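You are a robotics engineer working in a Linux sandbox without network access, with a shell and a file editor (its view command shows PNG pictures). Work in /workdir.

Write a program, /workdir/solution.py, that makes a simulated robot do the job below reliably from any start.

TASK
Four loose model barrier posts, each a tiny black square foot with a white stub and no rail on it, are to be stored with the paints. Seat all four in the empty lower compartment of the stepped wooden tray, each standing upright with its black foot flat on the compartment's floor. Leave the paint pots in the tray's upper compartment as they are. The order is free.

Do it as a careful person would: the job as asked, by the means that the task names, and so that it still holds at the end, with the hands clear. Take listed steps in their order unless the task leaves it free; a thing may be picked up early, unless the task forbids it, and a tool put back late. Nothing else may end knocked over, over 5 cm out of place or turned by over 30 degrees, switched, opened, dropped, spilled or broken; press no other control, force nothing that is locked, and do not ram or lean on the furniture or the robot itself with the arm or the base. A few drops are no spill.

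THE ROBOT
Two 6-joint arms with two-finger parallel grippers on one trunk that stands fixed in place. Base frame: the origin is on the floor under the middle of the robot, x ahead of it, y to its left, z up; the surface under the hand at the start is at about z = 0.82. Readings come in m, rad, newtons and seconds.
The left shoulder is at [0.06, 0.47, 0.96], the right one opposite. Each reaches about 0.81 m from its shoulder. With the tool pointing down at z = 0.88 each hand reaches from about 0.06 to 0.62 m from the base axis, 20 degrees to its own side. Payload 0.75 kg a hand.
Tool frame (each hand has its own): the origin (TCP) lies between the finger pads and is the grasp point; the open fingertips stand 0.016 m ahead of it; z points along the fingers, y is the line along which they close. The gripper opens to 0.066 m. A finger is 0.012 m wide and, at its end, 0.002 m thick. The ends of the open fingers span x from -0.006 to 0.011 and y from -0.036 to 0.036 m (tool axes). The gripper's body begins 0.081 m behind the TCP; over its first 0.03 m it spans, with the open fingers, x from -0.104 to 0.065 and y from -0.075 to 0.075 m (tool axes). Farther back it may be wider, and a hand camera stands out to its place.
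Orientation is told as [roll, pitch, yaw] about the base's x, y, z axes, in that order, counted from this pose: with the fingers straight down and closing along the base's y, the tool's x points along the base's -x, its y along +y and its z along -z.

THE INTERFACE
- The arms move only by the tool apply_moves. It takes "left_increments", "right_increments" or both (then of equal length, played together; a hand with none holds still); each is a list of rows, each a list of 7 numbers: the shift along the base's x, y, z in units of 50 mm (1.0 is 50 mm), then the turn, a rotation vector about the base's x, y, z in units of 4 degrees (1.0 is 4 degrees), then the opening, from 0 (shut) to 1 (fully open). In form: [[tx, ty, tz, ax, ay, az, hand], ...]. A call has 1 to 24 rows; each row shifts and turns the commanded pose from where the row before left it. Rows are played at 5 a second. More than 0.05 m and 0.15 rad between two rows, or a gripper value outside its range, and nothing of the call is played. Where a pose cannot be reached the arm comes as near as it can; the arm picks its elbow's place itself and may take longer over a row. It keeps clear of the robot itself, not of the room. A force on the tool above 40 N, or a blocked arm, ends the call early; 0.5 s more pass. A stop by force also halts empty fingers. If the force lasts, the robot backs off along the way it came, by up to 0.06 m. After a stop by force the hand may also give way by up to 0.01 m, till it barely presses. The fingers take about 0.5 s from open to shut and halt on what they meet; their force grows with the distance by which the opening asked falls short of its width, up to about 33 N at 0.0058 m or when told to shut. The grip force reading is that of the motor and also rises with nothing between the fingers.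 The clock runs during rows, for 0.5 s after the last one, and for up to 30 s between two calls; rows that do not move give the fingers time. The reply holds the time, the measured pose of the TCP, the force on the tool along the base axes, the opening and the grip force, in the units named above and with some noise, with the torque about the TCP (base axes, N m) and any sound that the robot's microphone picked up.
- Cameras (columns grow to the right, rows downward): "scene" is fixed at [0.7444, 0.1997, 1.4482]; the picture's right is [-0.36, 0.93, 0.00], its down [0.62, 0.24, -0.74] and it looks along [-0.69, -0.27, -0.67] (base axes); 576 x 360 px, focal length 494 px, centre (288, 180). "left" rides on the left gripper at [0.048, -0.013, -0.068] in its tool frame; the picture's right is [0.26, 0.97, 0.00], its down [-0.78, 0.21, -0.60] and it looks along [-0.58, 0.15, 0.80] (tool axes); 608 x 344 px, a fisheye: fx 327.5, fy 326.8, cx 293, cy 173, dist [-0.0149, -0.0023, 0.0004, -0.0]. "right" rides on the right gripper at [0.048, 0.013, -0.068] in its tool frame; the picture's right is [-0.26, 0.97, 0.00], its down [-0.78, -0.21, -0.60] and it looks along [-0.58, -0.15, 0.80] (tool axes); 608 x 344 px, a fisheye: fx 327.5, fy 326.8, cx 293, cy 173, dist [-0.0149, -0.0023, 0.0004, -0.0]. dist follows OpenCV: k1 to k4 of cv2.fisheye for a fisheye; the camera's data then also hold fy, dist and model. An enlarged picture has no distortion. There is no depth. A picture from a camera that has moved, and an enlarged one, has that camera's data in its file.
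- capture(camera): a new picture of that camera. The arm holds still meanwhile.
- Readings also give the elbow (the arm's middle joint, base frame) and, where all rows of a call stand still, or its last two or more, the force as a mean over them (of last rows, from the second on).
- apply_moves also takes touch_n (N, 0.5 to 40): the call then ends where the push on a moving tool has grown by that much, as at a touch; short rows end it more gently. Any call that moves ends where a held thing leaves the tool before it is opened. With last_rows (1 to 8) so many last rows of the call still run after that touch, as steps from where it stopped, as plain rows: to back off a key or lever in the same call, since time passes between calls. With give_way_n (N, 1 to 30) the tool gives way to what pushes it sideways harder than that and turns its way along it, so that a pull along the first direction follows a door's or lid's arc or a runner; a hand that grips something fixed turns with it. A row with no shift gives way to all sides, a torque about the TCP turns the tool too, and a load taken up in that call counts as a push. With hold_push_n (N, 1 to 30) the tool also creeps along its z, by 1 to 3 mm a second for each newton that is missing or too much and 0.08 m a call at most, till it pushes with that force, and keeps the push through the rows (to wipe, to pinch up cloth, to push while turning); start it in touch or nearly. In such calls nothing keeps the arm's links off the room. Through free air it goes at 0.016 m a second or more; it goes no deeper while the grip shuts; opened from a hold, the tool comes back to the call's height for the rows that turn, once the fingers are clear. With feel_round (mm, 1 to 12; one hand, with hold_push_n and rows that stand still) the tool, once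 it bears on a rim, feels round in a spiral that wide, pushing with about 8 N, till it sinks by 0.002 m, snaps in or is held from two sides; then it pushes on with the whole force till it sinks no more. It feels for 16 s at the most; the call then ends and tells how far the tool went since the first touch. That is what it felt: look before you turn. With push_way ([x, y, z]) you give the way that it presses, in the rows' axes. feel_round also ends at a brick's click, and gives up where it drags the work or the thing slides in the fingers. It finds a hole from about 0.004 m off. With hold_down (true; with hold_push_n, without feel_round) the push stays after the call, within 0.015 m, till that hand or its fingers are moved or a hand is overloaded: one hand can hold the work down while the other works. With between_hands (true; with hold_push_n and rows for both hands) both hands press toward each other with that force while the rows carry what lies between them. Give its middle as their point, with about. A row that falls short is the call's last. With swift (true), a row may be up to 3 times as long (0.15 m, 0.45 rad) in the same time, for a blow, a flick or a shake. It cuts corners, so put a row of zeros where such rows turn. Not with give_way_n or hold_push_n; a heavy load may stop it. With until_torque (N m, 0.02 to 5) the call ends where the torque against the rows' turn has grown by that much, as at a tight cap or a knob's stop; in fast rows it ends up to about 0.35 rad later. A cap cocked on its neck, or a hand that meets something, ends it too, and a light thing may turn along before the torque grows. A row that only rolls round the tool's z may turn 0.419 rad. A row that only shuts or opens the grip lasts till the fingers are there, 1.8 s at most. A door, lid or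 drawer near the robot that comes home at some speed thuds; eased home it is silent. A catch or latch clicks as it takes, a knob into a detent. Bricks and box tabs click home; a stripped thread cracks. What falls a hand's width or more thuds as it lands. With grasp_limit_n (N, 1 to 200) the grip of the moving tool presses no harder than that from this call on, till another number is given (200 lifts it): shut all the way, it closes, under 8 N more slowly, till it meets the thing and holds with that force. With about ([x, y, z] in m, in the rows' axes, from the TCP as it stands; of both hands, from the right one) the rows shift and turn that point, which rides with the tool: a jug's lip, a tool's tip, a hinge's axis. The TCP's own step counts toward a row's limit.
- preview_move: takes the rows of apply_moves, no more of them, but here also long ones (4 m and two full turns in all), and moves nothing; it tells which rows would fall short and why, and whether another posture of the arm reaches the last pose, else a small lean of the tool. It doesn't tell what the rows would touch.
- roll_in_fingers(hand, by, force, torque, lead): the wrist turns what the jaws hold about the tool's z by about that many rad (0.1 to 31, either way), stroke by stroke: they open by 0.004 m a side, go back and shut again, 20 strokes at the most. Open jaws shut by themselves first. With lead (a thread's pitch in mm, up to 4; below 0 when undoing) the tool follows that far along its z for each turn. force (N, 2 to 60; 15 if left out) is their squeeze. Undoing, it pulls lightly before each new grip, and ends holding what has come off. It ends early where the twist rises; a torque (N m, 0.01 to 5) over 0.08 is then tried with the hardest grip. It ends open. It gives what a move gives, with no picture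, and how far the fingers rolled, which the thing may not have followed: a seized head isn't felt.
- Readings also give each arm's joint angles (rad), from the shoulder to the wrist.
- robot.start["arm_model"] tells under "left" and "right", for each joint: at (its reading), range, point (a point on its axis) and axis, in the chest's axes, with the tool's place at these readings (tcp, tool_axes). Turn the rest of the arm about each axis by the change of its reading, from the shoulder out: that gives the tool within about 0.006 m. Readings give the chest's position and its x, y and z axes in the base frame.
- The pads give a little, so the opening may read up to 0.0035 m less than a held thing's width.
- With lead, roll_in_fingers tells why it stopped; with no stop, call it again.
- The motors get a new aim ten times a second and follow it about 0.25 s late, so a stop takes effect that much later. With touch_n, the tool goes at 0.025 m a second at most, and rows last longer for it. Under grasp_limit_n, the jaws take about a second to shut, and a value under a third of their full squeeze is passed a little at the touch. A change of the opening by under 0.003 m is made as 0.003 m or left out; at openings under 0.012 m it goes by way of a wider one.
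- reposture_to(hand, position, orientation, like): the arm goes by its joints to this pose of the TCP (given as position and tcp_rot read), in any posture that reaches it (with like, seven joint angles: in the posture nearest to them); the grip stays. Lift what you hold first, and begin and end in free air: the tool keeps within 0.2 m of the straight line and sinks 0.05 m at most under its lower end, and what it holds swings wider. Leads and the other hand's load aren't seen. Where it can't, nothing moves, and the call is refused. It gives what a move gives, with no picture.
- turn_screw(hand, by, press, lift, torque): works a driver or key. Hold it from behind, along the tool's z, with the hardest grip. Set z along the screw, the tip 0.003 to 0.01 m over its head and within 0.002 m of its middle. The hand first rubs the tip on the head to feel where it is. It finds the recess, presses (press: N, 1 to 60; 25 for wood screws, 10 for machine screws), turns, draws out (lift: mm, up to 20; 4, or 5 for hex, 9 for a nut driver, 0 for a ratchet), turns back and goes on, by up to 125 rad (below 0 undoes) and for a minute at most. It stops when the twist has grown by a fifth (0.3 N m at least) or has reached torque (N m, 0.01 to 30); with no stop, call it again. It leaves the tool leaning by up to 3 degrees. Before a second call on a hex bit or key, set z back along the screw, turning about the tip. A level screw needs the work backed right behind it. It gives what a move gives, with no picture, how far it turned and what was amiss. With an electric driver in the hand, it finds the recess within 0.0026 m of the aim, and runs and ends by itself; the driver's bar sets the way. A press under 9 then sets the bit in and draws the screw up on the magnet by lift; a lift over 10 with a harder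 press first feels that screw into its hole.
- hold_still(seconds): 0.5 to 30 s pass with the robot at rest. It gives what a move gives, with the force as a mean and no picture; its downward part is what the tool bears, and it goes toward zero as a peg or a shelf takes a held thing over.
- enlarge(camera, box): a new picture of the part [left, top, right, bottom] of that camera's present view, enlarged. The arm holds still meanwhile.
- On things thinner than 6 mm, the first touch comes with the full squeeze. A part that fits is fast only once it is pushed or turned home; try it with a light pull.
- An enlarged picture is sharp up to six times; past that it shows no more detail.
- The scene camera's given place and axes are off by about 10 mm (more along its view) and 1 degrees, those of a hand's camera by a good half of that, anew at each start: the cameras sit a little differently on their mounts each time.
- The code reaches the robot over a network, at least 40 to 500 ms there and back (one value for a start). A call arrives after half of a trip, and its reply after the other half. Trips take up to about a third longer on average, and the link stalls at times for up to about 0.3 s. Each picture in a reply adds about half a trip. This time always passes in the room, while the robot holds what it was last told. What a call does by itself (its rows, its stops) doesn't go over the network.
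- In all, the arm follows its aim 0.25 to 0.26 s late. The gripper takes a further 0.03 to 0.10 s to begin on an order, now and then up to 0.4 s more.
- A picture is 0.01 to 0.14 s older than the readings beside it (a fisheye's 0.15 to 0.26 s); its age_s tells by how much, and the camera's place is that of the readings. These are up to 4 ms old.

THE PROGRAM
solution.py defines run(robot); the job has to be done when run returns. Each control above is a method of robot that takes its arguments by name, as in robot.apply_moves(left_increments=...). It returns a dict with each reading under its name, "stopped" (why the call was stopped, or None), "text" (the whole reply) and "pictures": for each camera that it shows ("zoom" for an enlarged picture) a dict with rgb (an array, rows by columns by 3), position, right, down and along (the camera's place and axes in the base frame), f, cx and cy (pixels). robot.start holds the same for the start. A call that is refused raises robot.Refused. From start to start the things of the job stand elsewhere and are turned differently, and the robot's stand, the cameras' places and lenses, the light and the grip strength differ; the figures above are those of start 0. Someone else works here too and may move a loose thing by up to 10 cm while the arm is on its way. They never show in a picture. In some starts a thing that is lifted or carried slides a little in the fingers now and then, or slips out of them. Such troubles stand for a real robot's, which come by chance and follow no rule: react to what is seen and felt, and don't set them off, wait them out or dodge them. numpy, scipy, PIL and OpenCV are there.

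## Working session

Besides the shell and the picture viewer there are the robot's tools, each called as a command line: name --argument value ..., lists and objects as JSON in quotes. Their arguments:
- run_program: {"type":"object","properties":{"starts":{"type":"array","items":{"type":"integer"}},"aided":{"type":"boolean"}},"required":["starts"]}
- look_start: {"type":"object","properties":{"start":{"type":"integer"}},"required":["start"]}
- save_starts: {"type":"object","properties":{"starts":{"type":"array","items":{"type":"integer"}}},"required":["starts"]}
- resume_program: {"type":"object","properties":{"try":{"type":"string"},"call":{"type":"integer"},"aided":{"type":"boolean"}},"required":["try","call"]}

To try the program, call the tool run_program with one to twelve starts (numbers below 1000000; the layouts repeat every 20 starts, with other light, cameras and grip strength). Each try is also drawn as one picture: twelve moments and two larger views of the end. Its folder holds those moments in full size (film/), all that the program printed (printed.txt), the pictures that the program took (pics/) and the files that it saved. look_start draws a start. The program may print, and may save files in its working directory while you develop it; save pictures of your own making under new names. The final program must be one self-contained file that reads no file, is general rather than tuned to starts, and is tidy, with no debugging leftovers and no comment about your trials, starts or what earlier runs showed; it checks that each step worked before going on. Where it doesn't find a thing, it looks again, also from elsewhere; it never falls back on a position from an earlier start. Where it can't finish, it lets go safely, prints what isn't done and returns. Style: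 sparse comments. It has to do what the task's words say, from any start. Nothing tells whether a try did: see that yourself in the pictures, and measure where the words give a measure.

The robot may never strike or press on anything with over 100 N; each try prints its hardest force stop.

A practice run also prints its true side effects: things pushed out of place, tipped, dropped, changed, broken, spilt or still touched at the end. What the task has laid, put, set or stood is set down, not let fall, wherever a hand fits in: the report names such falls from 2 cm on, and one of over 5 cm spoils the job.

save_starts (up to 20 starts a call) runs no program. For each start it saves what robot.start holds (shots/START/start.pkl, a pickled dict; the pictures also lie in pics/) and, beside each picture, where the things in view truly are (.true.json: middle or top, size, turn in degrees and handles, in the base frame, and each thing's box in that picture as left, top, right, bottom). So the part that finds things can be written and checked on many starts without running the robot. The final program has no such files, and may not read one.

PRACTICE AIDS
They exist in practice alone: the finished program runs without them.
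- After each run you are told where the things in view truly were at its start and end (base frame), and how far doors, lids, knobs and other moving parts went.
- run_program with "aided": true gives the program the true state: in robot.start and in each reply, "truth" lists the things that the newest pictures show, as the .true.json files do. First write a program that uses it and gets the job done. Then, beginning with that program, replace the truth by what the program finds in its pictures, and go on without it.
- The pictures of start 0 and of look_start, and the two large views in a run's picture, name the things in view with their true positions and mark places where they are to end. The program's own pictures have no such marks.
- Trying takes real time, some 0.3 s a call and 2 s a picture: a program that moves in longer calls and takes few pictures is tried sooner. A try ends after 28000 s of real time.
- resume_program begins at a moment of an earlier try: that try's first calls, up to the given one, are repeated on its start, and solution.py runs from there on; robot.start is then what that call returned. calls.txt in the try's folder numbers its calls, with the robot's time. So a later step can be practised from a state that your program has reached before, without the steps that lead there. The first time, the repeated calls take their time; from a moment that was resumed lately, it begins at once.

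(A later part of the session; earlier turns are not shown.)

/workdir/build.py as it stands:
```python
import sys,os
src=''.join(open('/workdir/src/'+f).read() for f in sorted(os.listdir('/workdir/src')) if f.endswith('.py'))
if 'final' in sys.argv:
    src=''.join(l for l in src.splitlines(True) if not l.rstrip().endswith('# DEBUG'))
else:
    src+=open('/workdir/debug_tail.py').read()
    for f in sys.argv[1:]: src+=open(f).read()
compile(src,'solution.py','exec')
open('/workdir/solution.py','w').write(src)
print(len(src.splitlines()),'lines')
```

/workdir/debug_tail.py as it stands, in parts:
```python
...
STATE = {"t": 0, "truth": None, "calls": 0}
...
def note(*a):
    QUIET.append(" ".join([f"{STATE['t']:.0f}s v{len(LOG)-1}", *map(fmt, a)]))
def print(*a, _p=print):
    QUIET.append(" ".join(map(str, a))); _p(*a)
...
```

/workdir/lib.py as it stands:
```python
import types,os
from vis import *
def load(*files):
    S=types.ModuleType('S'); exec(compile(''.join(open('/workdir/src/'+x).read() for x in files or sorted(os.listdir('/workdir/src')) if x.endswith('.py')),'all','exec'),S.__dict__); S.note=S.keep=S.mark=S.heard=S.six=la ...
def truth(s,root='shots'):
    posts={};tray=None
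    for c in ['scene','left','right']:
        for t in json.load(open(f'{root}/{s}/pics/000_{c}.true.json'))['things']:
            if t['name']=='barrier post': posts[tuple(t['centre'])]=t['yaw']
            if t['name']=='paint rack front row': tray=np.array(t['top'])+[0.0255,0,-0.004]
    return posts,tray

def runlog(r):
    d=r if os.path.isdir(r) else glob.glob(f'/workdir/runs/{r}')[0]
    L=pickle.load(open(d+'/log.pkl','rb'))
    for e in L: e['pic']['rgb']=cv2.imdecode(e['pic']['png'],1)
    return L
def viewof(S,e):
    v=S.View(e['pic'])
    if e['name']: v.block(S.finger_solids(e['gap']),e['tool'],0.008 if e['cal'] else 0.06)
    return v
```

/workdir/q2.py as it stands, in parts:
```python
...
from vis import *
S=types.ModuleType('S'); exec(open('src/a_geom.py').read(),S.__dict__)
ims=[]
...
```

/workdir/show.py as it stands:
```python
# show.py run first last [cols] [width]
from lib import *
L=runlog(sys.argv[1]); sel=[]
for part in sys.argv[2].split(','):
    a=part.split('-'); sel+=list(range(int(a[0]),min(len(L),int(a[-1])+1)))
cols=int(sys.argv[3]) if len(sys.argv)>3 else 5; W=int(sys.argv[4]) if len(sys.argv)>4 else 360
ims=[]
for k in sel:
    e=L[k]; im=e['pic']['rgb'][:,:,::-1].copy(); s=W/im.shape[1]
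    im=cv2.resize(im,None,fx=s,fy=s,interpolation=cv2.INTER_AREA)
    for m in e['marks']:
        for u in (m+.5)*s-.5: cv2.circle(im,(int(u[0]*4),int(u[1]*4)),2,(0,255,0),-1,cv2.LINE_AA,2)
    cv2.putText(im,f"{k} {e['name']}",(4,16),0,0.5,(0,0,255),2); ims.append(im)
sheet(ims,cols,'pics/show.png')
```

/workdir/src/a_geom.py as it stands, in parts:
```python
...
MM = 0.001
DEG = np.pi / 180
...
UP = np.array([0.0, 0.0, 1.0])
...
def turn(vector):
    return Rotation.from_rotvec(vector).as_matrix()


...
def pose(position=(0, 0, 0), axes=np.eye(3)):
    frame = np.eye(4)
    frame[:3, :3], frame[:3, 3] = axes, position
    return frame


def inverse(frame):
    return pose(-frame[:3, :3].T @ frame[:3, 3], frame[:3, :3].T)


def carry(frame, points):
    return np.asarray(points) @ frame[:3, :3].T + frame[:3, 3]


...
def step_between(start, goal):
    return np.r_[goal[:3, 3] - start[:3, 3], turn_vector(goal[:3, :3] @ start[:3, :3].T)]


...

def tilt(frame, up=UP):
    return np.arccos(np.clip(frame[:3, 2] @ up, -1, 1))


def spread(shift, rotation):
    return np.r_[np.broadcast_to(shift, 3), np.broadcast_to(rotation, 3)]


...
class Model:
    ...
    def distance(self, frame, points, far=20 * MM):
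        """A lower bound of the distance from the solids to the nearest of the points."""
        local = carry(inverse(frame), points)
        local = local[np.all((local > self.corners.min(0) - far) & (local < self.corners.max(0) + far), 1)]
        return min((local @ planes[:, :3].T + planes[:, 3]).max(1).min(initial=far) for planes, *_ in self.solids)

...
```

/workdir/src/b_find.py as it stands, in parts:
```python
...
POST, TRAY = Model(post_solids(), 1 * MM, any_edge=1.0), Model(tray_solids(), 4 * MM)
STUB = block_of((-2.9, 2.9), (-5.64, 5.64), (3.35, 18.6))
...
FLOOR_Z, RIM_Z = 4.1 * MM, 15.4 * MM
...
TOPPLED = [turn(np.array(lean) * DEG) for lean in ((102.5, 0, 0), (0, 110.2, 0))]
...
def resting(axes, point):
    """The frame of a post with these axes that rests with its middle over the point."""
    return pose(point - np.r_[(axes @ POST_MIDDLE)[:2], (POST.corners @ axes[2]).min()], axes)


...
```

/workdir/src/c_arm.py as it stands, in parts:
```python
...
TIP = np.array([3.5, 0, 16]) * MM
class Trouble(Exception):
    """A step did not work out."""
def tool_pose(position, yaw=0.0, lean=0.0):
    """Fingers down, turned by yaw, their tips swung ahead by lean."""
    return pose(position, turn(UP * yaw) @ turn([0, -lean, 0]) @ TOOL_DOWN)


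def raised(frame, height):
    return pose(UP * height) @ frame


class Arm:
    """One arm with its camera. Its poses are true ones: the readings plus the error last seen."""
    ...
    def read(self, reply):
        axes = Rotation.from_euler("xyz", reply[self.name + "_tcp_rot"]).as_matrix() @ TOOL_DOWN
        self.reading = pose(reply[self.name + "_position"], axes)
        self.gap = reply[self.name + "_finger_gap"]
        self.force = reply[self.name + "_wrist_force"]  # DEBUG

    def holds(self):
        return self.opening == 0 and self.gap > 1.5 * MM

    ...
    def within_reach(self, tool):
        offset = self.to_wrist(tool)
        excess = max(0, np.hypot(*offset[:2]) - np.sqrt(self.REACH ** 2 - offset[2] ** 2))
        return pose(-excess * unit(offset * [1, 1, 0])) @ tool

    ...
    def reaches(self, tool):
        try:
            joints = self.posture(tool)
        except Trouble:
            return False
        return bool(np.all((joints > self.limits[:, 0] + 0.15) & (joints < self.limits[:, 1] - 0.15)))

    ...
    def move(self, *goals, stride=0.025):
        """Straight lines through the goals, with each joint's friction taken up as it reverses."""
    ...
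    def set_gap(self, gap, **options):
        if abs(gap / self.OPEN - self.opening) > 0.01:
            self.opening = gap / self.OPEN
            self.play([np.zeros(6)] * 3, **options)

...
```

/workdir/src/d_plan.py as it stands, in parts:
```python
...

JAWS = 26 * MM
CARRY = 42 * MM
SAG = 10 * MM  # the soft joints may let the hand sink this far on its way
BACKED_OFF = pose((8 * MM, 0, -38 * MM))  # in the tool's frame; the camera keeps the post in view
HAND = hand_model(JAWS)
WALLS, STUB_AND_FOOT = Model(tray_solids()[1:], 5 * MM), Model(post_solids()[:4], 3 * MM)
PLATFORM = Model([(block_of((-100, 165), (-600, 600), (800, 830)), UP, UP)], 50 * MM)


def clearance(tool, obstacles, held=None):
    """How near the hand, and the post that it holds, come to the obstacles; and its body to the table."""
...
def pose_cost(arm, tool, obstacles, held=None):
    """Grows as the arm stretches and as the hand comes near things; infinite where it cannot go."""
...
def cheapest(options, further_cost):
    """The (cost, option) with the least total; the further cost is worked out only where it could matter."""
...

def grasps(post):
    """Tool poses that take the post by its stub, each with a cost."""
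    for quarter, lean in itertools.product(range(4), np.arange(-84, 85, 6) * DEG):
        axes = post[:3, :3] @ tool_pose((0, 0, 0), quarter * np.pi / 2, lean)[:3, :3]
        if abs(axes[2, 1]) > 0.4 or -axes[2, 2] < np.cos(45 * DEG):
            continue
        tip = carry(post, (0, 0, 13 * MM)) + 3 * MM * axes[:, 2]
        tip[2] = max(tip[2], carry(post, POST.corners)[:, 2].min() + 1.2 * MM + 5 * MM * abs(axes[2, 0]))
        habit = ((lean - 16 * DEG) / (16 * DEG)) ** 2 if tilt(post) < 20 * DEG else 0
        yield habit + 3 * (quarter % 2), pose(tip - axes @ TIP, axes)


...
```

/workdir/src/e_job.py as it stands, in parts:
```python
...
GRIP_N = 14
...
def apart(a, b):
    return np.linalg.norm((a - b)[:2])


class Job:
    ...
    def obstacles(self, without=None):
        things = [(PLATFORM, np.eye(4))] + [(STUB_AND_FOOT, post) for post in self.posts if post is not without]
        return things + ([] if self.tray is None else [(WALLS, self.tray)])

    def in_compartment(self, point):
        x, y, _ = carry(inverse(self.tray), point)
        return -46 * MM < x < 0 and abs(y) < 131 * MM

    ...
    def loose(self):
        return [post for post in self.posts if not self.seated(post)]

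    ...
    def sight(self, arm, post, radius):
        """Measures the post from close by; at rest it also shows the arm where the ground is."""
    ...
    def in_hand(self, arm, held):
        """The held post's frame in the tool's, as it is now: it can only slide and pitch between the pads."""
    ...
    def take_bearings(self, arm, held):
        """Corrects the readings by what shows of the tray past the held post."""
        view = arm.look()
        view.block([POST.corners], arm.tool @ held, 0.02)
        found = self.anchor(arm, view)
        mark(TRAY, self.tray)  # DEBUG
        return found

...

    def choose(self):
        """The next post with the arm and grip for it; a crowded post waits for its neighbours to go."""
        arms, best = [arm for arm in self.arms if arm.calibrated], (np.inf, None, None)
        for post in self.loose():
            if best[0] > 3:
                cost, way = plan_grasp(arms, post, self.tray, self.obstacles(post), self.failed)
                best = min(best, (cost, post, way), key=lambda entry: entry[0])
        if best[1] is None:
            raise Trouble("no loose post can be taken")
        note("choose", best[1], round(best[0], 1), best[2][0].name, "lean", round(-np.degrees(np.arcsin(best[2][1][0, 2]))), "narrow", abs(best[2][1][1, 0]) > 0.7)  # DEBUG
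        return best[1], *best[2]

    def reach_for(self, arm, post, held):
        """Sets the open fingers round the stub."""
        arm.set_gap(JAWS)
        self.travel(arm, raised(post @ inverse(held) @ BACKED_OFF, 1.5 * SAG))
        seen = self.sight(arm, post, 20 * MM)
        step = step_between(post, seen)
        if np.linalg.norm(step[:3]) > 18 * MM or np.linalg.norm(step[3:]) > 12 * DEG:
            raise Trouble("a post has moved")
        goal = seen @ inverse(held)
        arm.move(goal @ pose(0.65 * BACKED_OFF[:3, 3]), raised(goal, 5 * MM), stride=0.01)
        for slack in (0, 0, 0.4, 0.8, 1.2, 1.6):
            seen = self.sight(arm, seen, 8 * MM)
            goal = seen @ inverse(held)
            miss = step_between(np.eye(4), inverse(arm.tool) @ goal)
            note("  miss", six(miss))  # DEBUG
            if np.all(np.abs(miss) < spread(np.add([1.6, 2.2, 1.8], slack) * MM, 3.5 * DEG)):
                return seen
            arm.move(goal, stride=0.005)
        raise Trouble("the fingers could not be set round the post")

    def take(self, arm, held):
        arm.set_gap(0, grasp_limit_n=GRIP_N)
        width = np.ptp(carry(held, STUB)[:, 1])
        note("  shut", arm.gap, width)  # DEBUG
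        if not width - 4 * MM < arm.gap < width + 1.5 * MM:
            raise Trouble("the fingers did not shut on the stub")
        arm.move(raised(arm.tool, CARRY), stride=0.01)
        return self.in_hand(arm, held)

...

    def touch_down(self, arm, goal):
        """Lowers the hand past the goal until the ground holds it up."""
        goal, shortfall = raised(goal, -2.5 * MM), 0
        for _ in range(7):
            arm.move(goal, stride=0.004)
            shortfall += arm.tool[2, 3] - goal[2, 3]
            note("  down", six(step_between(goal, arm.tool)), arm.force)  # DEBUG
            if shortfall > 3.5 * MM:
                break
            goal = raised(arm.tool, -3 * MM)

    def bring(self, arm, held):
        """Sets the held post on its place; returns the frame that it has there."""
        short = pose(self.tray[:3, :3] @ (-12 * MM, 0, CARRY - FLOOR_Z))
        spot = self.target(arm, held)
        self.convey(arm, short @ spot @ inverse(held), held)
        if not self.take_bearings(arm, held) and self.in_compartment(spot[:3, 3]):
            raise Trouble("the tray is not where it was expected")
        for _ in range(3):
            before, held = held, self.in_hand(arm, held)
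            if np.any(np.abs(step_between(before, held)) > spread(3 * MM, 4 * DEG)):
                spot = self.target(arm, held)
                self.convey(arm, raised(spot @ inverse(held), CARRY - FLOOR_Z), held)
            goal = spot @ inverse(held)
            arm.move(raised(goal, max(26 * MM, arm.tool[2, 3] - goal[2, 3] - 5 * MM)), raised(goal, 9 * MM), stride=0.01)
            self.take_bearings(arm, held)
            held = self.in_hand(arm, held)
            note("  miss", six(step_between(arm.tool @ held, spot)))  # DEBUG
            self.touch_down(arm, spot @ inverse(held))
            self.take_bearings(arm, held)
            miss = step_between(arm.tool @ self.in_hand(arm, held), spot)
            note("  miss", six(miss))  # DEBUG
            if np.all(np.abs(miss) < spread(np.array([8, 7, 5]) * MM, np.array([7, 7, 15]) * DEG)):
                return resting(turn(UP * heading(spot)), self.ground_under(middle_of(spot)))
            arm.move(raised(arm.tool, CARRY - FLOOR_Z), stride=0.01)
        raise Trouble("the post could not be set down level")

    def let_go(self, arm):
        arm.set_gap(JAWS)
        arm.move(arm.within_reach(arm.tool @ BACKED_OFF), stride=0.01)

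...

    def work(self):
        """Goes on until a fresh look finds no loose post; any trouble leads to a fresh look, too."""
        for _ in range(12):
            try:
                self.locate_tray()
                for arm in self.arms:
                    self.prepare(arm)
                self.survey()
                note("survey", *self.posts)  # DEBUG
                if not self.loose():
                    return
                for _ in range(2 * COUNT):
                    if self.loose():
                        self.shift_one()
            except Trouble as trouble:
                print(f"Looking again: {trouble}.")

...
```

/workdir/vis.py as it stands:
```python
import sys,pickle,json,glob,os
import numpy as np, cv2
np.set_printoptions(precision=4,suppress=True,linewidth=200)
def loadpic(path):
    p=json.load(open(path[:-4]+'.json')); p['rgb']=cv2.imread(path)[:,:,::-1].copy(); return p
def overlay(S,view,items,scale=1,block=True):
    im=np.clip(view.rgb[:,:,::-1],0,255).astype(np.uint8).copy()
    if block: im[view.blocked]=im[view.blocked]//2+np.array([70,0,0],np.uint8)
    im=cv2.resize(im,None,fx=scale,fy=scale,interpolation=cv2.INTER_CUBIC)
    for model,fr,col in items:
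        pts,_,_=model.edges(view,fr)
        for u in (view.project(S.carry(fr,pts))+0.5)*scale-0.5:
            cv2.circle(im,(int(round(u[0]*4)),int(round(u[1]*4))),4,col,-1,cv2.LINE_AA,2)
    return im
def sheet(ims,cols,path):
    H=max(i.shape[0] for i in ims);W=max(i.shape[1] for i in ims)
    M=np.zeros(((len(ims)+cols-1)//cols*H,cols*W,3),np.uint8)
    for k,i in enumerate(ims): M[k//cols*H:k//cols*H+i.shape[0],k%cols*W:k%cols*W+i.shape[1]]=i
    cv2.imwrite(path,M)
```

```bash
cd /workdir && cp -r src src_bak3 && python3 - <<'EOF'
def sub(p,a,b):
    s=open(p).read(); assert s.count(a)==1,(p,a,s.count(a)); open(p,'w').write(s.replace(a,b))
p='src/d_plan.py'
sub(p,'JAWS = 26 * MM','JAWS = 29 * MM')
s=open(p).read()
s=s[:s.index('def grasps(post):')]+'''def tool_at(tip, axes, post):
    """The tool with its fingertips at the point, or as low as the ground under the post allows."""
    lowest = carry(post, POST.corners)[:, 2].min() + 1.2 * MM + 5 * MM * abs(axes[2, 0])
    return pose(np.r_[tip[:2], max(tip[2], lowest)] - axes @ TIP, axes)


def stub_grips(post):
    """Tool poses that take the post by its stub, each with a cost."""
    for quarter, lean in itertools.product(range(4), np.arange(-84, 85, 6) * DEG):
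        axes = post[:3, :3] @ tool_pose((0, 0, 0), quarter * np.pi / 2, lean)[:3, :3]
        if abs(axes[2, 1]) < 0.4 and -axes[2, 2] > np.cos(45 * DEG):
            habit = ((lean - 16 * DEG) / (16 * DEG)) ** 2 if tilt(post) < 20 * DEG else 0
            yield habit + 3 * (quarter % 2), tool_at(carry(post, (0, 0, 13 * MM)) + 3 * MM * axes[:, 2], axes, post)


def whole_grips(post):
    """Tool poses that pinch the post as a whole, best along or across it, each with a cost."""
    corners, waist = carry(post, POST.corners), carry(post, (0, 0, 5 * MM)) * [1, 1, 0]
    for yaw, lean, aside in itertools.product(np.arange(24) * 15 * DEG, (0, 12 * DEG, 24 * DEG), (-3 * MM, 0, 3 * MM)):
        axes = tool_pose((0, 0, 0), bearing(post) + yaw, lean)[:3, :3]
        across = (corners - waist) @ axes[:, 1]
        tip = waist + axes[:, 1] * (across.min() + across.max()) / 2 + axes[:, 0] * aside
        yield 10 * np.sin(2 * yaw) ** 2 + abs(aside) / (3 * MM), tool_at(tip, axes, post)


def plan_standing(arm, held, tray, obstacles):
    """Where to stand a post that is held by its stub, as (cost, its frame in the tray's).

    A post that cannot go into the compartment in this grip is stood on the table before the tray,
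    if need be on an edge of its foot, from which it rocks upright.
    """
    square = turn(UP * (np.pi / 2 - np.arctan2(held[1, 1], held[1, 0])))
    in_sight = held[2, 2] < -np.cos(38 * DEG)  # at a greater lean the front wall hides the foot
    options = []
    for yaw in np.arange(-40, 41, 20) * DEG:
        axes, turning = turn(UP * yaw), (yaw / (45 * DEG)) ** 2
        options += [(turning + (0.11 - arm.side * y) / 0.06, pose((-27 * MM, y, FLOOR_Z), axes @ square))
                    for y in np.linspace(-110, 110, 23) * MM if in_sight]
        options += [(25 + turning + abs(point[1] + tray[1, 3]) / 0.03 + (rock / (10 * DEG)) ** 2,
                     resting(axes @ turn([0, rock, 0]) @ square, point))
                    for point in OPEN_TABLE for rock in np.arange(-30, 31, 10) * DEG]
    return cheapest(options, lambda spot: pose_cost(arm, tray @ spot @ inverse(held), obstacles, held))


def plan_laying(arm, held, tray, obstacles, post):
    """Where to lay a pinched post with its stub away from the tray, as (cost, its frame in the tray's)."""
    options = [((yaw / (60 * DEG)) ** 2 + np.linalg.norm(carry(tray, point) - post[:3, 3]) / 0.05,
                resting(turn(UP * (np.pi + yaw - bearing(post))) @ post[:3, :3], point))
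               for point in OPEN_TABLE for yaw in np.arange(-75, 76, 25) * DEG]
    return cheapest(options, lambda spot: pose_cost(arm, tray @ spot @ inverse(held), obstacles, held))


def plan_grip(arms, post, tray, obstacles, failed, whole):
    """The best way to take the post, as (cost, (arm, the post's frame in the tool's)); shuns what has failed."""
    options = []
    for (cost, tool), arm in itertools.product((whole_grips if whole else stub_grips)(post), arms):
        repeats = sum(arm is other and np.all(np.abs(step_between(tool, tried)) < spread(10 * MM, 10 * DEG))
                      for other, tried in failed)
        options.append((cost + 8 * repeats + pose_cost(arm, tool, obstacles), (arm, inverse(tool) @ post)))
    if whole:
        return cheapest(options, lambda option: plan_laying(*option, tray, obstacles, post)[0])
    return cheapest(options, lambda option: plan_standing(*option, tray, obstacles)[0])
'''
s=s.replace('''UP, UP)], 50 * MM)
''','''UP, UP)], 50 * MM)
OPEN_TABLE = [np.array([-0.125, y, 0]) for y in np.linspace(-0.15, 0.15, 7)]  # in the tray's frame
''')
open(p,'w').write(s)
sub('src/a_geom.py','''def tilt(frame, up=UP):
    return np.arccos(np.clip(frame[:3, 2] @ up, -1, 1))
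''','''def bearing(frame):
    """The way that the frame's z axis leans."""
    return np.arctan2(frame[1, 2], frame[0, 2])


def tilt(frame):
    return np.arccos(np.clip(frame[2, 2], -1, 1))
''')
EOF
grep -n "tilt(.*,.*)" src/*.py | head; cat > t_lie2.py <<'EOF'
import os; os.environ['OMP_NUM_THREADS']=os.environ['OPENBLAS_NUM_THREADS']='1'
from lib import *
import time, multiprocessing as mp
S=load(); globals().update({k:v for k,v in S.__dict__.items() if not k.startswith('__')})
class R: start=pickle.load(open(f'shots/0/start.pkl','rb'))
arms=[Arm(R,n) for n in('left','right')]
def one(a):
    tx,dx,y,att,yaw=a
    tray=pose((tx,0,.82))
    ax=TOPPLED[att]; d=np.arctan2(ax[1,2],ax[0,2])
    z=.82+(FLOOR_Z if -.05<dx<0 else 0)
    post=resting(turn(UP*(yaw*DEG-d))@ax,np.array([tx+dx,y,z]))
    if WALLS.distance(tray,carry(post,POST.corners))<0: return 'x',0
    t0=time.process_time()
    c,o=plan_grip(arms,post,tray,[(WALLS,tray),(PLATFORM,np.eye(4))],[],True)
    return f'{c:.0f}',time.process_time()-t0
if __name__=='__main__':
  with mp.Pool() as P:
    W=list(range(0,181,22))
    print(W)
    for tx in (.45,):
      for dx,y in ((-.038,.06),(-.027,.06),(-.014,.06),(-.027,.11),(-.068,.06),(-.08,.06),(-.02,.153)):
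        for att in (1,):
            r=P.map(one,[(tx,dx,y,att,w) for w in W])
            print(tx,dx,y,att,' '.join(f'{c:>4}' for c,_ in r),'t %.1f'%max(t for _,t in r),flush=True)
EOF
timeout 570 python3 t_lie2.py
```

```text
src/e_job.py:49:        return tilt(post) < 4 * DEG and self.in_compartment(post[:3, 3])
[0, 22, 44, 66, 88, 110, 132, 154, 176]
0.45 -0.038 0.06 1    6   10   16    9    5    8   14    9    4 t 1.0
0.45 -0.027 0.06 1    3    6   11    6    2    5   10    6    2 t 1.1
0.45 -0.014 0.06 1    3    6   12    7    4    7   13    7    4 t 1.0
0.45 -0.027 0.11 1   18    9   11   17   12   12   10   17   10 t 1.0
0.45 -0.068 0.06 1    2    x   12    6    3    6   12    8    4 t 1.1
0.45 -0.08 0.06 1    1    1    3    2    1    1    3    2    1 t 1.3
0.45 -0.02 0.153 1    3    6   13    8    4    7   13    8    4 t 0.8
```

```bash
cd /workdir && python3 - <<'EOF'
def sub(p,a,b):
    s=open(p).read(); assert s.count(a)==1,(p,a,s.count(a)); open(p,'w').write(s.replace(a,b))
p='src/e_job.py'
s=open(p).read()
i,j=s.index('    def choose(self):'),s.index('    def reach_for(')
s=s[:i]+'''    def choose(self):
        """The next (post, arm, held, whole): a crowded post waits for its neighbours, a whole grip comes last."""
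        arms, best = [arm for arm in self.arms if arm.calibrated], (np.inf, None)
        for whole, post in itertools.product((False, True), self.loose()):
            if best[0] > 3 + 50 * whole:
                cost, way = plan_grip(arms, post, self.tray, self.obstacles(post), self.failed, whole)
                if cost + 50 * whole < best[0]:
                    best = cost + 50 * whole, (post, *way, whole)
        if best[1] is None:
            raise Trouble("no loose post can be taken")
        note("choose", best[1][0], round(best[0], 1), best[1][1].name, "lean", round(-np.degrees(np.arcsin(best[1][2][0, 2]))), "narrow", abs(best[1][2][1, 0]) > 0.7, "whole", best[1][3])  # DEBUG
        return best[1]

'''+s[j:]
i,j=s.index('    def take(self'),s.index('    def touch_down(')
s=s[:i]+'''    def take(self, arm, thinnest, thickest):
        arm.set_gap(0, grasp_limit_n=GRIP_N)
        note("  shut", arm.gap, thinnest, thickest)  # DEBUG
        if not thinnest < arm.gap < thickest:
            raise Trouble("the fingers did not shut on the post as meant")
        arm.move(raised(arm.tool, CARRY), stride=0.01)

    def target(self, plan, arm, held, *more):
        cost, spot = plan(arm, held, self.tray, self.obstacles(), *more)
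        if spot is None:
            raise Trouble("there is no place to set the post down")
        note("target", spot, round(cost, 1))  # DEBUG
        return self.tray @ spot

'''+s[j:]
open(p,'w').write(s)
sub(p,'''        """Sets the open fingers round the stub."""''','''        """Sets the open fingers round the post; returns its frame as seen from there."""''')
sub(p,'''        """Sets the held post on its place; returns the frame that it has there."""
        short = pose(self.tray[:3, :3] @ (-12 * MM, 0, CARRY - FLOOR_Z))
        spot = self.target(arm, held)
''','''        """Takes the post by its stub and stands it on its place; returns the frame that it has there."""
        width = np.ptp(carry(held, STUB)[:, 1])
        self.take(arm, width - 4 * MM, width + 1.5 * MM)
        held = self.in_hand(arm, held)
        spot = self.target(plan_standing, arm, held)
        short = pose(self.tray[:3, :3] @ (-12 * MM, 0, CARRY - FLOOR_Z))
''')
sub(p,'''                spot = self.target(arm, held)
''','''                spot = self.target(plan_standing, arm, held)
''')
s=open(p).read()
i,j=s.index('    def let_go(self'),s.index('    def work(')
s=s[:i]+'''    def lay_down(self, arm, spot, held):
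        goal = spot @ inverse(held)
        if apart(goal[:3, 3], arm.tool[:3, 3]) > 15 * MM:
            self.convey(arm, raised(goal, CARRY), held)
        arm.move(raised(goal, 1.5 * SAG), stride=0.01)
        self.touch_down(arm, raised(goal, 2 * MM))

    def fetch_out(self, arm, post, held):
        """Lifts a post whose stub is hard to get at to the open table; returns the frame that it has there."""
        self.take(arm, 3 * MM, JAWS - 3 * MM)
        spot = self.target(plan_laying, arm, held, post)
        self.lay_down(arm, spot, held)
        return spot

    def put_back(self, arm, post, held):
        try:
            self.lay_down(arm, post, held)
        except Trouble as trouble:
            print(f"While putting a post back: {trouble}.")

    def let_go(self, arm):
        arm.set_gap(JAWS)
        arm.move(arm.within_reach(arm.tool @ BACKED_OFF), stride=0.01)

    def shift_one(self):
        post, arm, held, whole = self.choose()
        self.posts = [other for other in self.posts if other is not post]
        try:
            post = self.reach_for(arm, post, held)
            spot = self.fetch_out(arm, post, held) if whole else self.bring(arm, held)
            self.let_go(arm)
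            self.posts.append(self.sight(arm, spot, 12 * MM))
        except Trouble:
            self.failed.append((arm, post @ inverse(held)))
            if arm.holds():
                self.put_back(arm, post, held)
            self.lost.append(carry(arm.tool, TIP))
            self.let_go(arm)
            raise

'''+s[j:]
open(p,'w').write(s)
EOF
grep -n "HALF_TURN" src/*.py
cat > e7.py <<'EOF'

_convey = Job.convey
STATE["drops"] = None
def convey(self, arm, goal, held):
    if STATE["drops"] and tilt(arm.tool @ held) < 10 * DEG and self.in_compartment(carry(goal @ held, (0, 0, 0))):
        where, axis, angle = STATE["drops"].pop(0)
        if where != "here":
            back = {"tray": 6, "wall": -14, "out": -26}[where]
            _convey(self, arm, pose(self.tray[:3, :3] @ (back * MM, 0, 0)) @ goal, held)
            self.take_bearings(arm, held)
            arm.move(pose(self.tray[:3, :3] @ (back * MM, 0, 0)) @ goal)
        for k in (1, 0.85, 0.7, 0.5, 0):
            t = arm.tool @ pose(axes=turn(np.array(axis) * angle * k * DEG))
            if arm.reaches(t) and clearance(t, self.obstacles(), held) > 6 * MM:
                note("DROP", where, axis, angle * k)
                arm.move(t, stride=0.02)
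                arm.set_gap(JAWS)
                raise Trouble("dropped on purpose")
    return _convey(self, arm, goal, held)
Job.convey = convey
_run0 = _run
def _run(robot):
    pick = int(robot.start["left_position"][0] * 1e4) % 3
    STATE["drops"] = [[("wall", (0, 1, 0), 0), ("tray", (1, 0, 0), 55), ("out", (0, 1, 0), 0)],
                      [("tray", (1, 0, 0), -55), ("wall", (0, 1, 0), -10), ("here", (1, 0, 0), 55)],
                      [("here", (1, 0, 0), -55), ("wall", (0, 0, 1), 35), ("wall", (0, 1, 0), -10)]][pick]
    _run0(robot)
EOF
python3 build.py e7.py
```

```text
src/b_find.py:51:HALF_TURN = pose(axes=turn(UP * np.pi))
src/e_job.py:184:        seen = max(seen, seen @ HALF_TURN, key=lambda frame: frame[:3, 0] @ post[:3, 0])
1250 lines
```

run_program --starts '[3,5,2,19]' --aided true

```text
start 3: the program ran to its end; ended at 635 s after 290 calls; force stops 0; side effects: none; picture: runs/019_start3/film.png
truly, at the start (base frame, m): barrier post middle [0.315, 0.091, 0.829], turned 50.0 degrees; paint rack front row top [0.424, 0.05, 0.824], turned -90.0 degrees; barrier post middle [0.326, 0.134, 0.829], turned 180.0 degrees; barrier post middle [0.288, -0.047, 0.829], turned -141.0 degrees; barrier post middle [0.343, -0.148, 0.829], turned -28.0 degrees; dusty sand pot lid middle [0.478, -0.054, 0.908], turned -102.0 degrees; slate blue pot lid middle [0.478, -0.002, 0.908], turned -79.0 degrees; dusty sand paint pot middle [0.477, -0.054, 0.885], turned -102.0 degrees; red oxide pot lid middle [0.478, 0.102, 0.908], turned -93.0 degrees; yellow ochre pot lid middle [0.478, 0.154, 0.908], turned -100.0 degrees; moss green pot lid middle [0.478, 0.05, 0.908], turned -86.0 degrees; slate blue paint pot middle [0.477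, -0.002, 0.885], turned -79.0 degrees; red oxide paint pot middle [0.477, 0.102, 0.885], turned -93.0 degrees; yellow ochre paint pot middle [0.477, 0.154, 0.885], turned -100.0 degrees; moss green paint pot middle [0.477, 0.05, 0.885], turned -86.0 degrees; paint rack middle [0.45, 0.05, 0.852], turned -90.0 degrees
truly, at the end (base frame, m): barrier post middle [0.426, 0.077, 0.834], turned 0.0 degrees; paint rack front row top [0.424, 0.05, 0.824], turned -90.0 degrees; barrier post middle [0.425, 0.138, 0.834], turned 0.0 degrees; barrier post middle [0.423, 0.026, 0.834], turned -179.0 degrees; barrier post middle [0.414, -0.039, 0.834], turned -177.0 degrees; diorama base board middle [0.36, 0.53, 0.824], turned -90.0 degrees; yellow ochre pot lid middle [0.477, 0.154, 0.908], turned -100.0 degrees; yellow ochre paint pot middle [0.477, 0.154, 0.885], turned -100.0 degrees; ruler middle [0.53, 0.53, 0.821], turned -90.0 degrees; red oxide pot lid middle [0.477, 0.102, 0.908], turned -93.0 degrees; sanding block middle [0.58, 0.31, 0.835], turned 0.0 degrees; red oxide paint pot middle [0.477, 0.102, 0.885], turned -93.0 degrees
Looking again: dropped on purpose.
Looking again: dropped on purpose.
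Looking again: dropped on purpose.
All four posts stand in the tray's lower compartment.
cpu 252

start 5: the program ran to its end; ended at 723 s after 314 calls; force stops 0; side effects: none; picture: runs/019_start5/film.png
truly, at the start (base frame, m): barrier post middle [0.386, 0.226, 0.829], turned 143.0 degrees; paint rack front row top [0.424, 0.0, 0.824], turned -90.0 degrees; barrier post middle [0.284, 0.103, 0.829], turned -101.0 degrees; barrier post middle [0.351, -0.17, 0.829], turned 95.0 degrees; barrier post middle [0.431, -0.242, 0.829], turned 69.0 degrees; yellow ochre pot lid middle [0.478, 0.104, 0.908], turned -100.0 degrees; red oxide pot lid middle [0.478, 0.052, 0.908], turned -93.0 degrees; yellow ochre paint pot middle [0.477, 0.104, 0.885], turned -100.0 degrees; red oxide paint pot middle [0.477, 0.052, 0.885], turned -93.0 degrees; moss green pot lid middle [0.478, 0.0, 0.908], turned -86.0 degrees; moss green paint pot middle [0.477, 0.0, 0.885], turned -86.0 degrees; slate blue pot lid middle [0.478, -0.052, 0.908], turned -79.0 degrees; paint rack middle [0.45, 0.0, 0.852], turned -90.0 degrees; slate blue paint pot middle [0.477, -0.052, 0.885], turned -79.0 degrees; dusty sand pot lid middle [0.478, -0.104, 0.908], turned -102.0 degrees; dusty sand paint pot middle [0.477, -0.104, 0.885], turned -102.0 degrees
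truly, at the end (base frame, m): barrier post middle [0.424, 0.089, 0.834], turned 180.0 degrees; paint rack front row top [0.424, 0.0, 0.824], turned -90.0 degrees; barrier post middle [0.423, 0.003, 0.834], turned -180.0 degrees; barrier post middle [0.423, -0.099, 0.834], turned 0.0 degrees; diorama base board middle [0.36, 0.48, 0.824], turned -90.0 degrees; ruler middle [0.53, 0.48, 0.821], turned -90.0 degrees; yellow ochre pot lid middle [0.477, 0.104, 0.908], turned -100.0 degrees; dusty sand pot lid middle [0.478, -0.104, 0.908], turned -102.0 degrees; yellow ochre paint pot middle [0.477, 0.104, 0.885], turned -100.0 degrees; dusty sand paint pot middle [0.478, -0.104, 0.885], turned -102.0 degrees; sanding block middle [0.58, 0.26, 0.835], turned 0.0 degrees
Looking again: a post is not where it was expected.
Looking again: dropped on purpose.
Looking again: dropped on purpose.
Looking again: dropped on purpose.
All four posts stand in the tray's lower compartment.
cpu 327

start 2: the program ran to its end; ended at 639 s after 257 calls; force stops 0; side effects: none; picture: runs/019_start2/film.png
truly, at the start (base frame, m): barrier post middle [0.219, 0.03, 0.829], turned 163.0 degrees; paint rack front row top [0.374, 0.0, 0.824], turned -90.0 degrees; barrier post middle [0.3, 0.054, 0.829], turned 39.0 degrees; barrier post middle [0.306, -0.078, 0.829], turned -23.0 degrees; barrier post middle [0.256, -0.236, 0.829], turned 59.0 degrees; dusty sand pot lid middle [0.428, -0.104, 0.908], turned -102.0 degrees; dusty sand paint pot middle [0.427, -0.104, 0.885], turned -102.0 degrees; slate blue pot lid middle [0.428, -0.052, 0.908], turned -79.0 degrees; yellow ochre pot lid middle [0.428, 0.104, 0.908], turned -100.0 degrees; red oxide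 pot lid middle [0.428, 0.052, 0.908], turned -93.0 degrees; slate blue paint pot middle [0.427, -0.052, 0.885], turned -79.0 degrees; yellow ochre paint pot middle [0.427, 0.104, 0.885], turned -100.0 degrees; moss green pot lid middle [0.428, 0.0, 0.908], turned -86.0 degrees; red oxide paint pot middle [0.427, 0.052, 0.885], turned -93.0 degrees; moss green paint pot middle [0.427, 0.0, 0.885], turned -86.0 degrees; paint rack middle [0.4, 0.0, 0.852], turned -90.0 degrees
truly, at the end (base frame, m): barrier post middle [0.374, -0.038, 0.834], turned 180.0 degrees; paint rack front row top [0.375, 0.0, 0.824], turned -90.0 degrees; barrier post middle [0.364, 0.062, 0.834], turned -13.0 degrees; barrier post middle [0.374, 0.007, 0.834], turned 180.0 degrees; barrier post middle [0.375, -0.089, 0.834], turned 1.0 degrees; diorama base board middle [0.31, 0.48, 0.824], turned -90.0 degrees; ruler middle [0.48, 0.48, 0.821], turned -90.0 degrees; dusty sand pot lid middle [0.428, -0.104, 0.908], turned -102.0 degrees; dusty sand paint pot middle [0.428, -0.104, 0.885], turned -102.0 degrees; yellow ochre pot lid middle [0.428, 0.104, 0.908], turned -100.0 degrees; yellow ochre paint pot middle [0.428, 0.104, 0.885], turned -100.0 degrees; sanding block middle [0.53, 0.26, 0.835], turned 0.0 degrees; slate blue pot lid middle [0.428, -0.052, 0.908], turned -79.0 degrees; glued barrier post middle [0.58, -0.408, 0.832], turned -100.0 degrees; glued barrier rail middle [0.59, -0.341, 0.836], turned -106.0 degrees; slate blue paint pot middle [0.428, -0.052, 0.885], turned -79.0 degrees
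Looking again: dropped on purpose.
Looking again: dropped on purpose.
Looking again: dropped on purpose.
All four posts stand in the tray's lower compartment.
cpu 271

start 19: the program ran to its end; ended at 724 s after 322 calls; force stops 1, the hardest at 40 N; side effects: none; picture: runs/019_start19/film.png
truly, at the start (base frame, m): barrier post middle [0.39, -0.045, 0.829], turned 80.0 degrees; paint rack front row top [0.474, -0.05, 0.824], turned -90.0 degrees; barrier post middle [0.414, -0.104, 0.829], turned -158.0 degrees; barrier post middle [0.435, -0.218, 0.829], turned -11.0 degrees; barrier post middle [0.3, -0.205, 0.829], turned 105.0 degrees; yellow ochre pot lid middle [0.528, 0.054, 0.908], turned -100.0 degrees; red oxide pot lid middle [0.528, 0.002, 0.908], turned -93.0 degrees; yellow ochre paint pot middle [0.528, 0.054, 0.885], turned -100.0 degrees; moss green pot lid middle [0.527, -0.05, 0.908], turned -86.0 degrees; red oxide paint pot middle [0.528, 0.002, 0.885], turned -93.0 degrees; moss green paint pot middle [0.527, -0.05, 0.885], turned -86.0 degrees; slate blue pot lid middle [0.527, -0.102, 0.908], turned -79.0 degrees; paint rack middle [0.5, -0.05, 0.852], turned -90.0 degrees; slate blue paint pot middle [0.527, -0.102, 0.885], turned -79.0 degrees; dusty sand pot lid middle [0.527, -0.154, 0.908], turned -102.0 degrees; dusty sand paint pot middle [0.527, -0.154, 0.885], turned -102.0 degrees
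truly, at the end (base frame, m): barrier post middle [0.463, 0.012, 0.834], turned 170.0 degrees; paint rack front row top [0.475, -0.05, 0.824], turned -90.0 degrees; barrier post middle [0.474, 0.049, 0.834], turned 0.0 degrees; barrier post middle [0.475, -0.077, 0.834], turned 0.0 degrees; barrier post middle [0.474, -0.139, 0.834], turned 0.0 degrees; diorama base board middle [0.41, 0.43, 0.824], turned -90.0 degrees; dusty sand pot lid middle [0.528, -0.154, 0.908], turned -102.0 degrees; ruler middle [0.58, 0.43, 0.821], turned -90.0 degrees; dusty sand paint pot middle [0.528, -0.154, 0.885], turned -102.0 degrees; slate blue pot lid middle [0.528, -0.102, 0.908], turned -79.0 degrees
Looking again: dropped on purpose.
Looking again: dropped on purpose.
Looking again: dropped on purpose.
Looking again: the right arm was stopped: stopped in row 4 (right hand): the force on the tool passed its limit at 40 N (the readings are from after the stop); the commanded pose is now the measured one.
All four posts stand in the tray's lower compartment.
cpu 318
```

```bash
cd /workdir && for s in 3 5 2 19; do echo == $s; grep "choose\|DROP\|Looking\|While\|!!" runs/019_start$s/notes.txt | cut -c1-130; grep survey runs/019_start$s/notes.txt | tail -1; done; grep -B12 -A4 '!!' runs/019_start19/notes.txt | cut -c1-170; n=$(grep survey runs/019_start5/notes.txt | tail -1 | cut -d' ' -f2 | tr -d v); python3 show.py runs/019_start5 $((n-4))-$n 3 500
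```

```text
== 3
40s v10 choose <287 -45 820 h39 t0.0> 0.4 right lean 18 narrow False whole False
74s v16 DROP here (1, 0, 0) -27.5
Looking again: dropped on purpose.
128s v26 choose <342 -147 820 h152 t0.0> 0.4 right lean 18 narrow False whole False
178s v33 DROP wall (0, 0, 1) 35
Looking again: dropped on purpose.
214s v42 choose <326 134 820 h-0 t0.0> 0.4 left lean 18 narrow False whole False
266s v47 DROP wall (0, 1, 0) -10
Looking again: dropped on purpose.
324s v57 choose <314 92 820 h50 t0.0> 1.4 left lean 18 narrow False whole False
379s v68 choose <302 -61 829 h-62 t110.2> 29 left lean 72 narrow False whole False
432s v78 choose <326 -1 820 h0 t0.0> 2.2 left lean 18 narrow False whole False
473s v89 choose <408 141 833 h180 t110.2> 55.2 left lean 70 narrow False whole True
504s v93 choose <331 151 829 h-2 t110.2> 31.4 left lean 78 narrow False whole False
545s v105 choose <329 -1 820 h-0 t0.0> 0.4 left lean 18 narrow False whole False
624s v126 survey <413 -38 824 h3 t0.0> <423 28 824 h1 t0.0> <425 141 824 h-0 t0.0> <426 79 824 h1 t0.0>
== 5
64s v14 choose <277 101 820 h78 t0.0> 0.4 left lean 18 narrow False whole False
Looking again: a post is not where it was expected.
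150s v25 choose <331 56 820 h67 t0.0> 0.4 left lean 18 narrow False whole False
176s v29 DROP here (1, 0, 0) 0
Looking again: dropped on purpose.
234s v40 choose <332 56 820 h68 t0.0> 0.4 right lean 18 narrow False whole False
266s v45 DROP wall (0, 0, 1) 35
Looking again: dropped on purpose.
301s v54 choose <382 224 820 h143 t0.0> 0.4 left lean 18 narrow False whole False
338s v59 DROP wall (0, 1, 0) -10
Looking again: dropped on purpose.
402s v70 choose <343 -174 820 h95 t0.0> 1.2 right lean 12 narrow False whole False
454s v81 choose <424 -246 820 h69 t0.0> 2.6 right lean 12 narrow False whole False
507s v94 choose <389 -92 835 h145 t0.0> 5 right lean 18 narrow False whole False
542s v105 choose <409 85 833 h-179 t110.2> 53.4 left lean 58 narrow False whole True
583s v109 choose <325 98 829 h10 t110.2> 31.5 left lean 78 narrow False whole False
634s v120 choose <319 -8 820 h-1 t0.0> 0.4 left lean 18 narrow False whole False
715s v141 survey <417 -1 824 h-0 t0.0> <417 -103 824 h-0 t0.0> <418 -42 824 h-0 t0.0> <419 86 824 h-0 t0.0>
== 2
53s v11 choose <292 48 820 h40 t0.0> 0.4 left lean 18 narrow False whole False
84s v16 DROP wall (0, 1, 0) 0
Looking again: dropped on purpose.
150s v27 choose <338 85 835 h1 t0.0> 1.4 left lean 12 narrow False whole False
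187s v33 DROP tray (1, 0, 0) 55
Looking again: dropped on purpose.
261s v44 choose <298 -84 820 h158 t0.0> 0.4 right lean 18 narrow False whole False
293s v49 DROP out (0, 1, 0) 0
Looking again: dropped on purpose.
356s v60 choose <249 -243 820 h59 t0.0> 0.4 right lean 18 narrow False whole False
411s v71 choose <210 23 820 h163 t0.0> 1.1 right lean 18 narrow False whole False
454s v82 choose <321 -97 829 h-8 t110.2> 34.2 right lean 78 narrow False whole False
511s v95 choose <269 -7 820 h41 t0.0> 1.5 left lean 12 narrow False whole False
628s v116 survey <366 1 824 h-0 t0.0> <356 56 824 h167 t0.0> <367 -44 824 h0 t0.0> <368 -95 824 h1 t0.0>
== 19
56s v12 choose <293 -204 820 h105 t0.0> 0.4 right lean 18 narrow False whole False
95s v17 DROP wall (0, 1, 0) 0
Looking again: dropped on purpose.
129s v26 choose <382 -43 820 h80 t0.0> 0.9 left lean 24 narrow False whole False
168s v31 DROP tray (1, 0, 0) 55
Looking again: dropped on purpose.
231s v42 choose <406 -102 820 h22 t0.0> 1.4 right lean 18 narrow False whole False
268s v49 DROP out (0, 1, 0) 0
Looking again: dropped on purpose.
324s v60 choose <429 -216 820 h169 t0.0> 3.3 right lean 18 narrow False whole False
379s v71 choose <419 -77 829 h1 t110.2> 29.1 right lean 72 narrow False whole False
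415s v76   !! stopped in row 4 (right hand): the force on the tool passed its limit at 40 N (the readings are from after the stop)
Looking again: the right arm was stopped: stopped in row 4 (right hand): the force on the tool passed its limit at 40 N (the readi
450s v85 choose <419 -77 829 h2 t110.2> 34 right lean 84 narrow False whole False
509s v96 choose <370 2 820 h0 t0.0> 1.5 left lean 12 narrow False whole False
550s v108 choose <453 -138 833 h-179 t110.2> 54.1 right lean 70 narrow False whole True
583s v112 choose <370 -149 829 h-27 t110.2> 29 right lean 72 narrow False whole False
627s v124 choose <368 1 820 h-1 t0.0> 0.4 right lean 18 narrow False whole False
714s v145 survey <468 -75 824 h-0 t0.0> <468 -136 824 h1 t0.0> <465 52 824 h1 t0.0> <455 15 824 h170 t0.0>
374s v70   miss [-1.4 -2.8 -1.4 -0.3 0.4 0.3]
379s v71   sight 0.82 [1.4 2.7 0.9 -0.1 0.2 -0.5]
379s v71 choose <419 -77 829 h1 t110.2> 29.1 right lean 72 narrow False whole False
391s v72   sight 0.72 [-2.3 2.7 -1.4 1.1 0.7 0.4]
393s v73   sight 0.85 [0.1 2.0 -3.1 3.0 3.1 1.1]
393s v73   miss [-3.6 -2.7 5.8 3.3 -2.8 1.2]
395s v74   sight 0.78 [-0.1 0.2 -1.4 0.9 2.8 0.3]
395s v74   miss [-3.3 1.7 3.1 0.6 -3.1 -0.2]
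397s v75   sight 0.7 [1.4 0.2 -8.0 0.7 2.6 0.1]
397s v75   miss [-6.7 1.2 9.8 0.5 -2.9 0.6]
410s v76   sight 0.67 [-0.1 -0.2 -1.1 -0.2 3.0 -0.4]
410s v76   miss [-7.2 3.7 9.5 -0.7 -4.1 0.8]
415s v76   !! stopped in row 4 (right hand): the force on the tool passed its limit at 40 N (the readings are from after the stop); the commanded pose is now the measured
Looking again: the right arm was stopped: stopped in row 4 (right hand): the force on the tool passed its limit at 40 N (the readings are from after the stop); the comman
424s v76 scene tray <491 -41 817 h0 t0.1> 0.8559
436s v78 hand tray <497 -66 821 h-1 t2.4> 0.736
439s v79   anchor 0.74 change [0.2 -0.3 -0.1 -0.1 0.1 -0.1] error [-1.1 3.4 7.0 2.1 1.0 1.2]
```

View /workdir/pics/show.png

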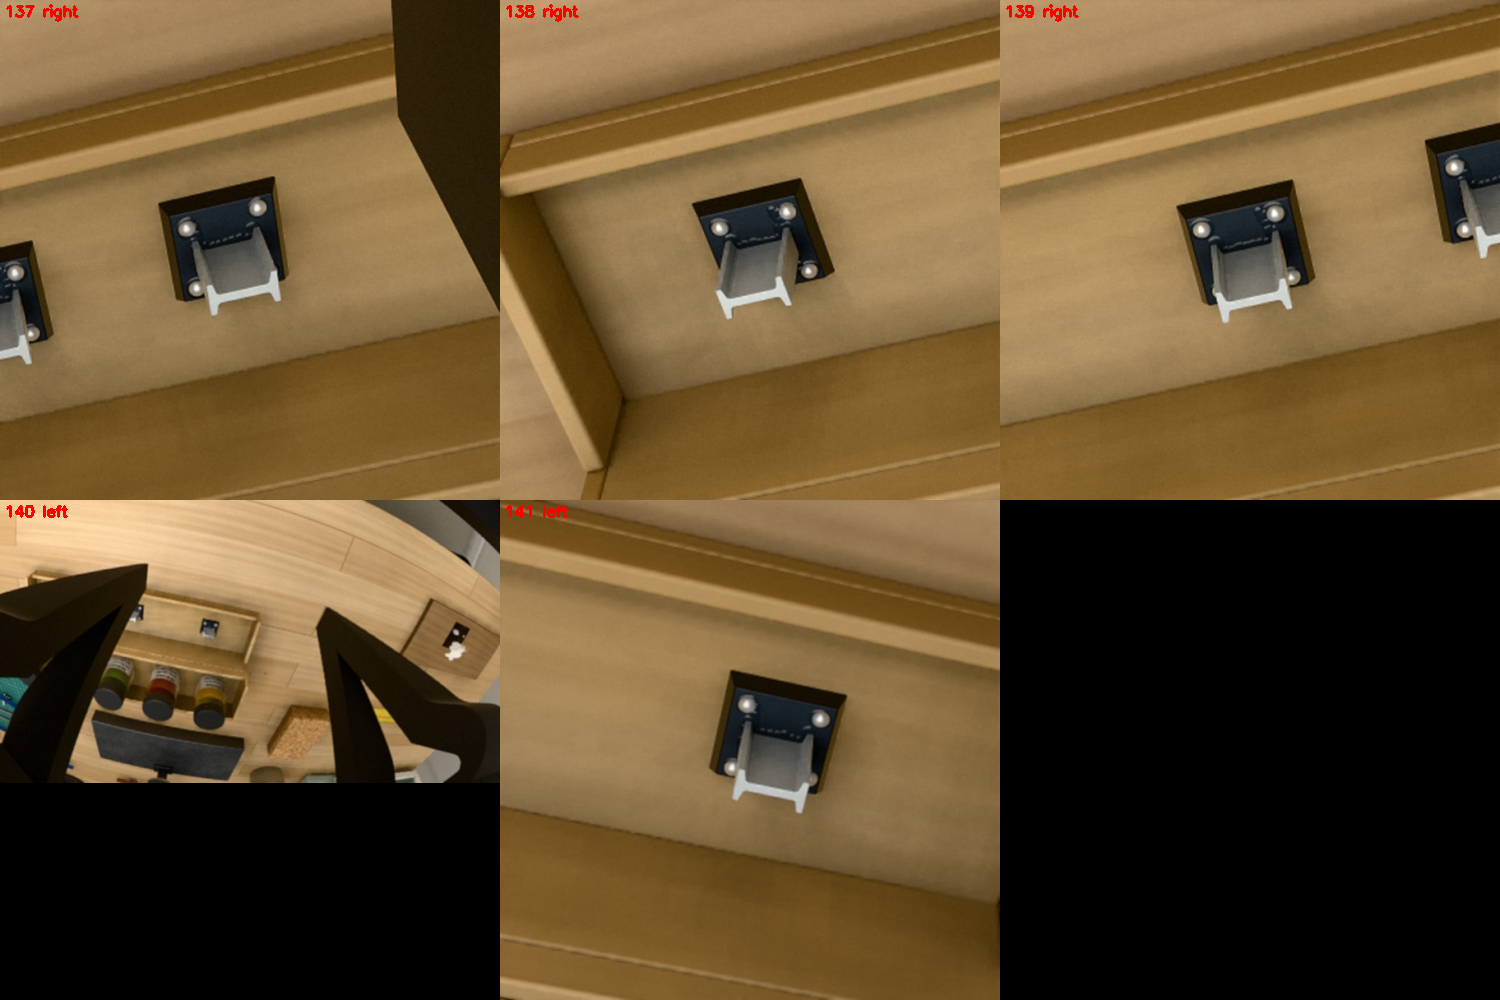

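```bash
cd /workdir && python3 show.py runs/019_start19 72-76,86-88 4 400; grep -A12 "450s v85 choose" runs/019_start19/notes.txt | cut -c1-150; cat > q45.py <<'EOF'
from lib import *
S=load(); MM=1e-3; DEG=np.pi/180
L=runlog('019_start19')
for k in range(72,78):
    e=L[k]
    if e['tool'] is None: continue
    c=S.carry(e['tool'],S.HAND.corners)
    print(k,e['tag'],'err',(e['error'][:3]*1e3).round(1),np.degrees(e['error'][3:]).round(1),'z axis',e['tool'][:3,2].round(2),'x axis',e['tool'][:3,0].round(2),'tip',(S.carry(e['tool'],S.TIP)*1e3).round(1),'lowest',(c[:,2].min()*1e3).round(1),'body',(c[S.HAND.corners[:,2]<-.065][:,2].min()*1e3).round(1))
EOF
python3 q45.py
```

```text
450s v85 choose <419 -77 829 h2 t110.2> 34 right lean 84 narrow False whole False
477s v86   sight 0.89 [1.1 2.4 4.6 0.3 1.3 0.2]
479s v87   sight 0.89 [-0.3 0.6 0.7 -0.3 0.2 0.2]
479s v87   miss [-2.5 -0.3 4.8 -0.2 -0.1 -0.5]
480s v88   sight 0.9 [0.0 -0.1 -0.0 0.1 -0.0 -0.0]
480s v88   miss [-0.1 1.7 0.7 -0.3 -0.2 0.4]
482s v88   shut 0.0106 0.00728 0.01278
484s v89   held 0.95 [2.6 0.4 -0.2 0.1 -0.4 1.0] gap 0.0106
484s v89 target <-128 50 5 h-0 t30.0> 34
484s v89   convey 0 2
494s v90   anchor 0.68 change [-2.9 -1.8 1.5 -0.9 1.1 -1.3] error [-7.8 -1.4 1.2 -1.2 1.9 -0.2]
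494s v91   held 0.92 [-0.1 -0.1 0.4 0.0 0.4 0.3] gap 0.0106
498s v92   anchor 0.72 change [-1.5 -1.7 -1.9 0.0 -0.9 -0.2] error [-9.3 -3.1 -0.8 -1.2 1.0 -0.4]
72 zoom err [-6.2 -0.1 -1.6] [-0.3  1.6  0.4] z axis [ 0.58 -0.04 -0.81] x axis [0.81 0.02 0.58] tip [392.9 -79.5 877.2] lowest 873.6 body 893.6
73 zoom err [-7.   1.1 -0.5] [-1.4  1.   0.4] z axis [ 0.61  0.01 -0.79] x axis [0.79 0.02 0.61] tip [406.4 -75.9 829.1] lowest 825.9 body 840.5
74 zoom err [-7.8  1.8  1.4] [-4.3 -2.2  0.3] z axis [ 0.62  0.04 -0.78] x axis [0.78 0.03 0.62] tip [407.4 -70.8 828.6] lowest 825.2 body 838.1
75 zoom err [-8.4  2.1  1.7] [-5.2 -5.   0.2] z axis [ 0.62  0.04 -0.78] x axis [0.78 0.04 0.62] tip [407.3 -71.  829.2] lowest 826.0 body 838.9
76 zoom err [-9.3  2.3  8.7] [-6.  -7.5  0.1] z axis [ 0.63  0.04 -0.77] x axis [0.77 0.05 0.63] tip [407.5 -68.3 836.6] lowest 833.3 body 844.2
```

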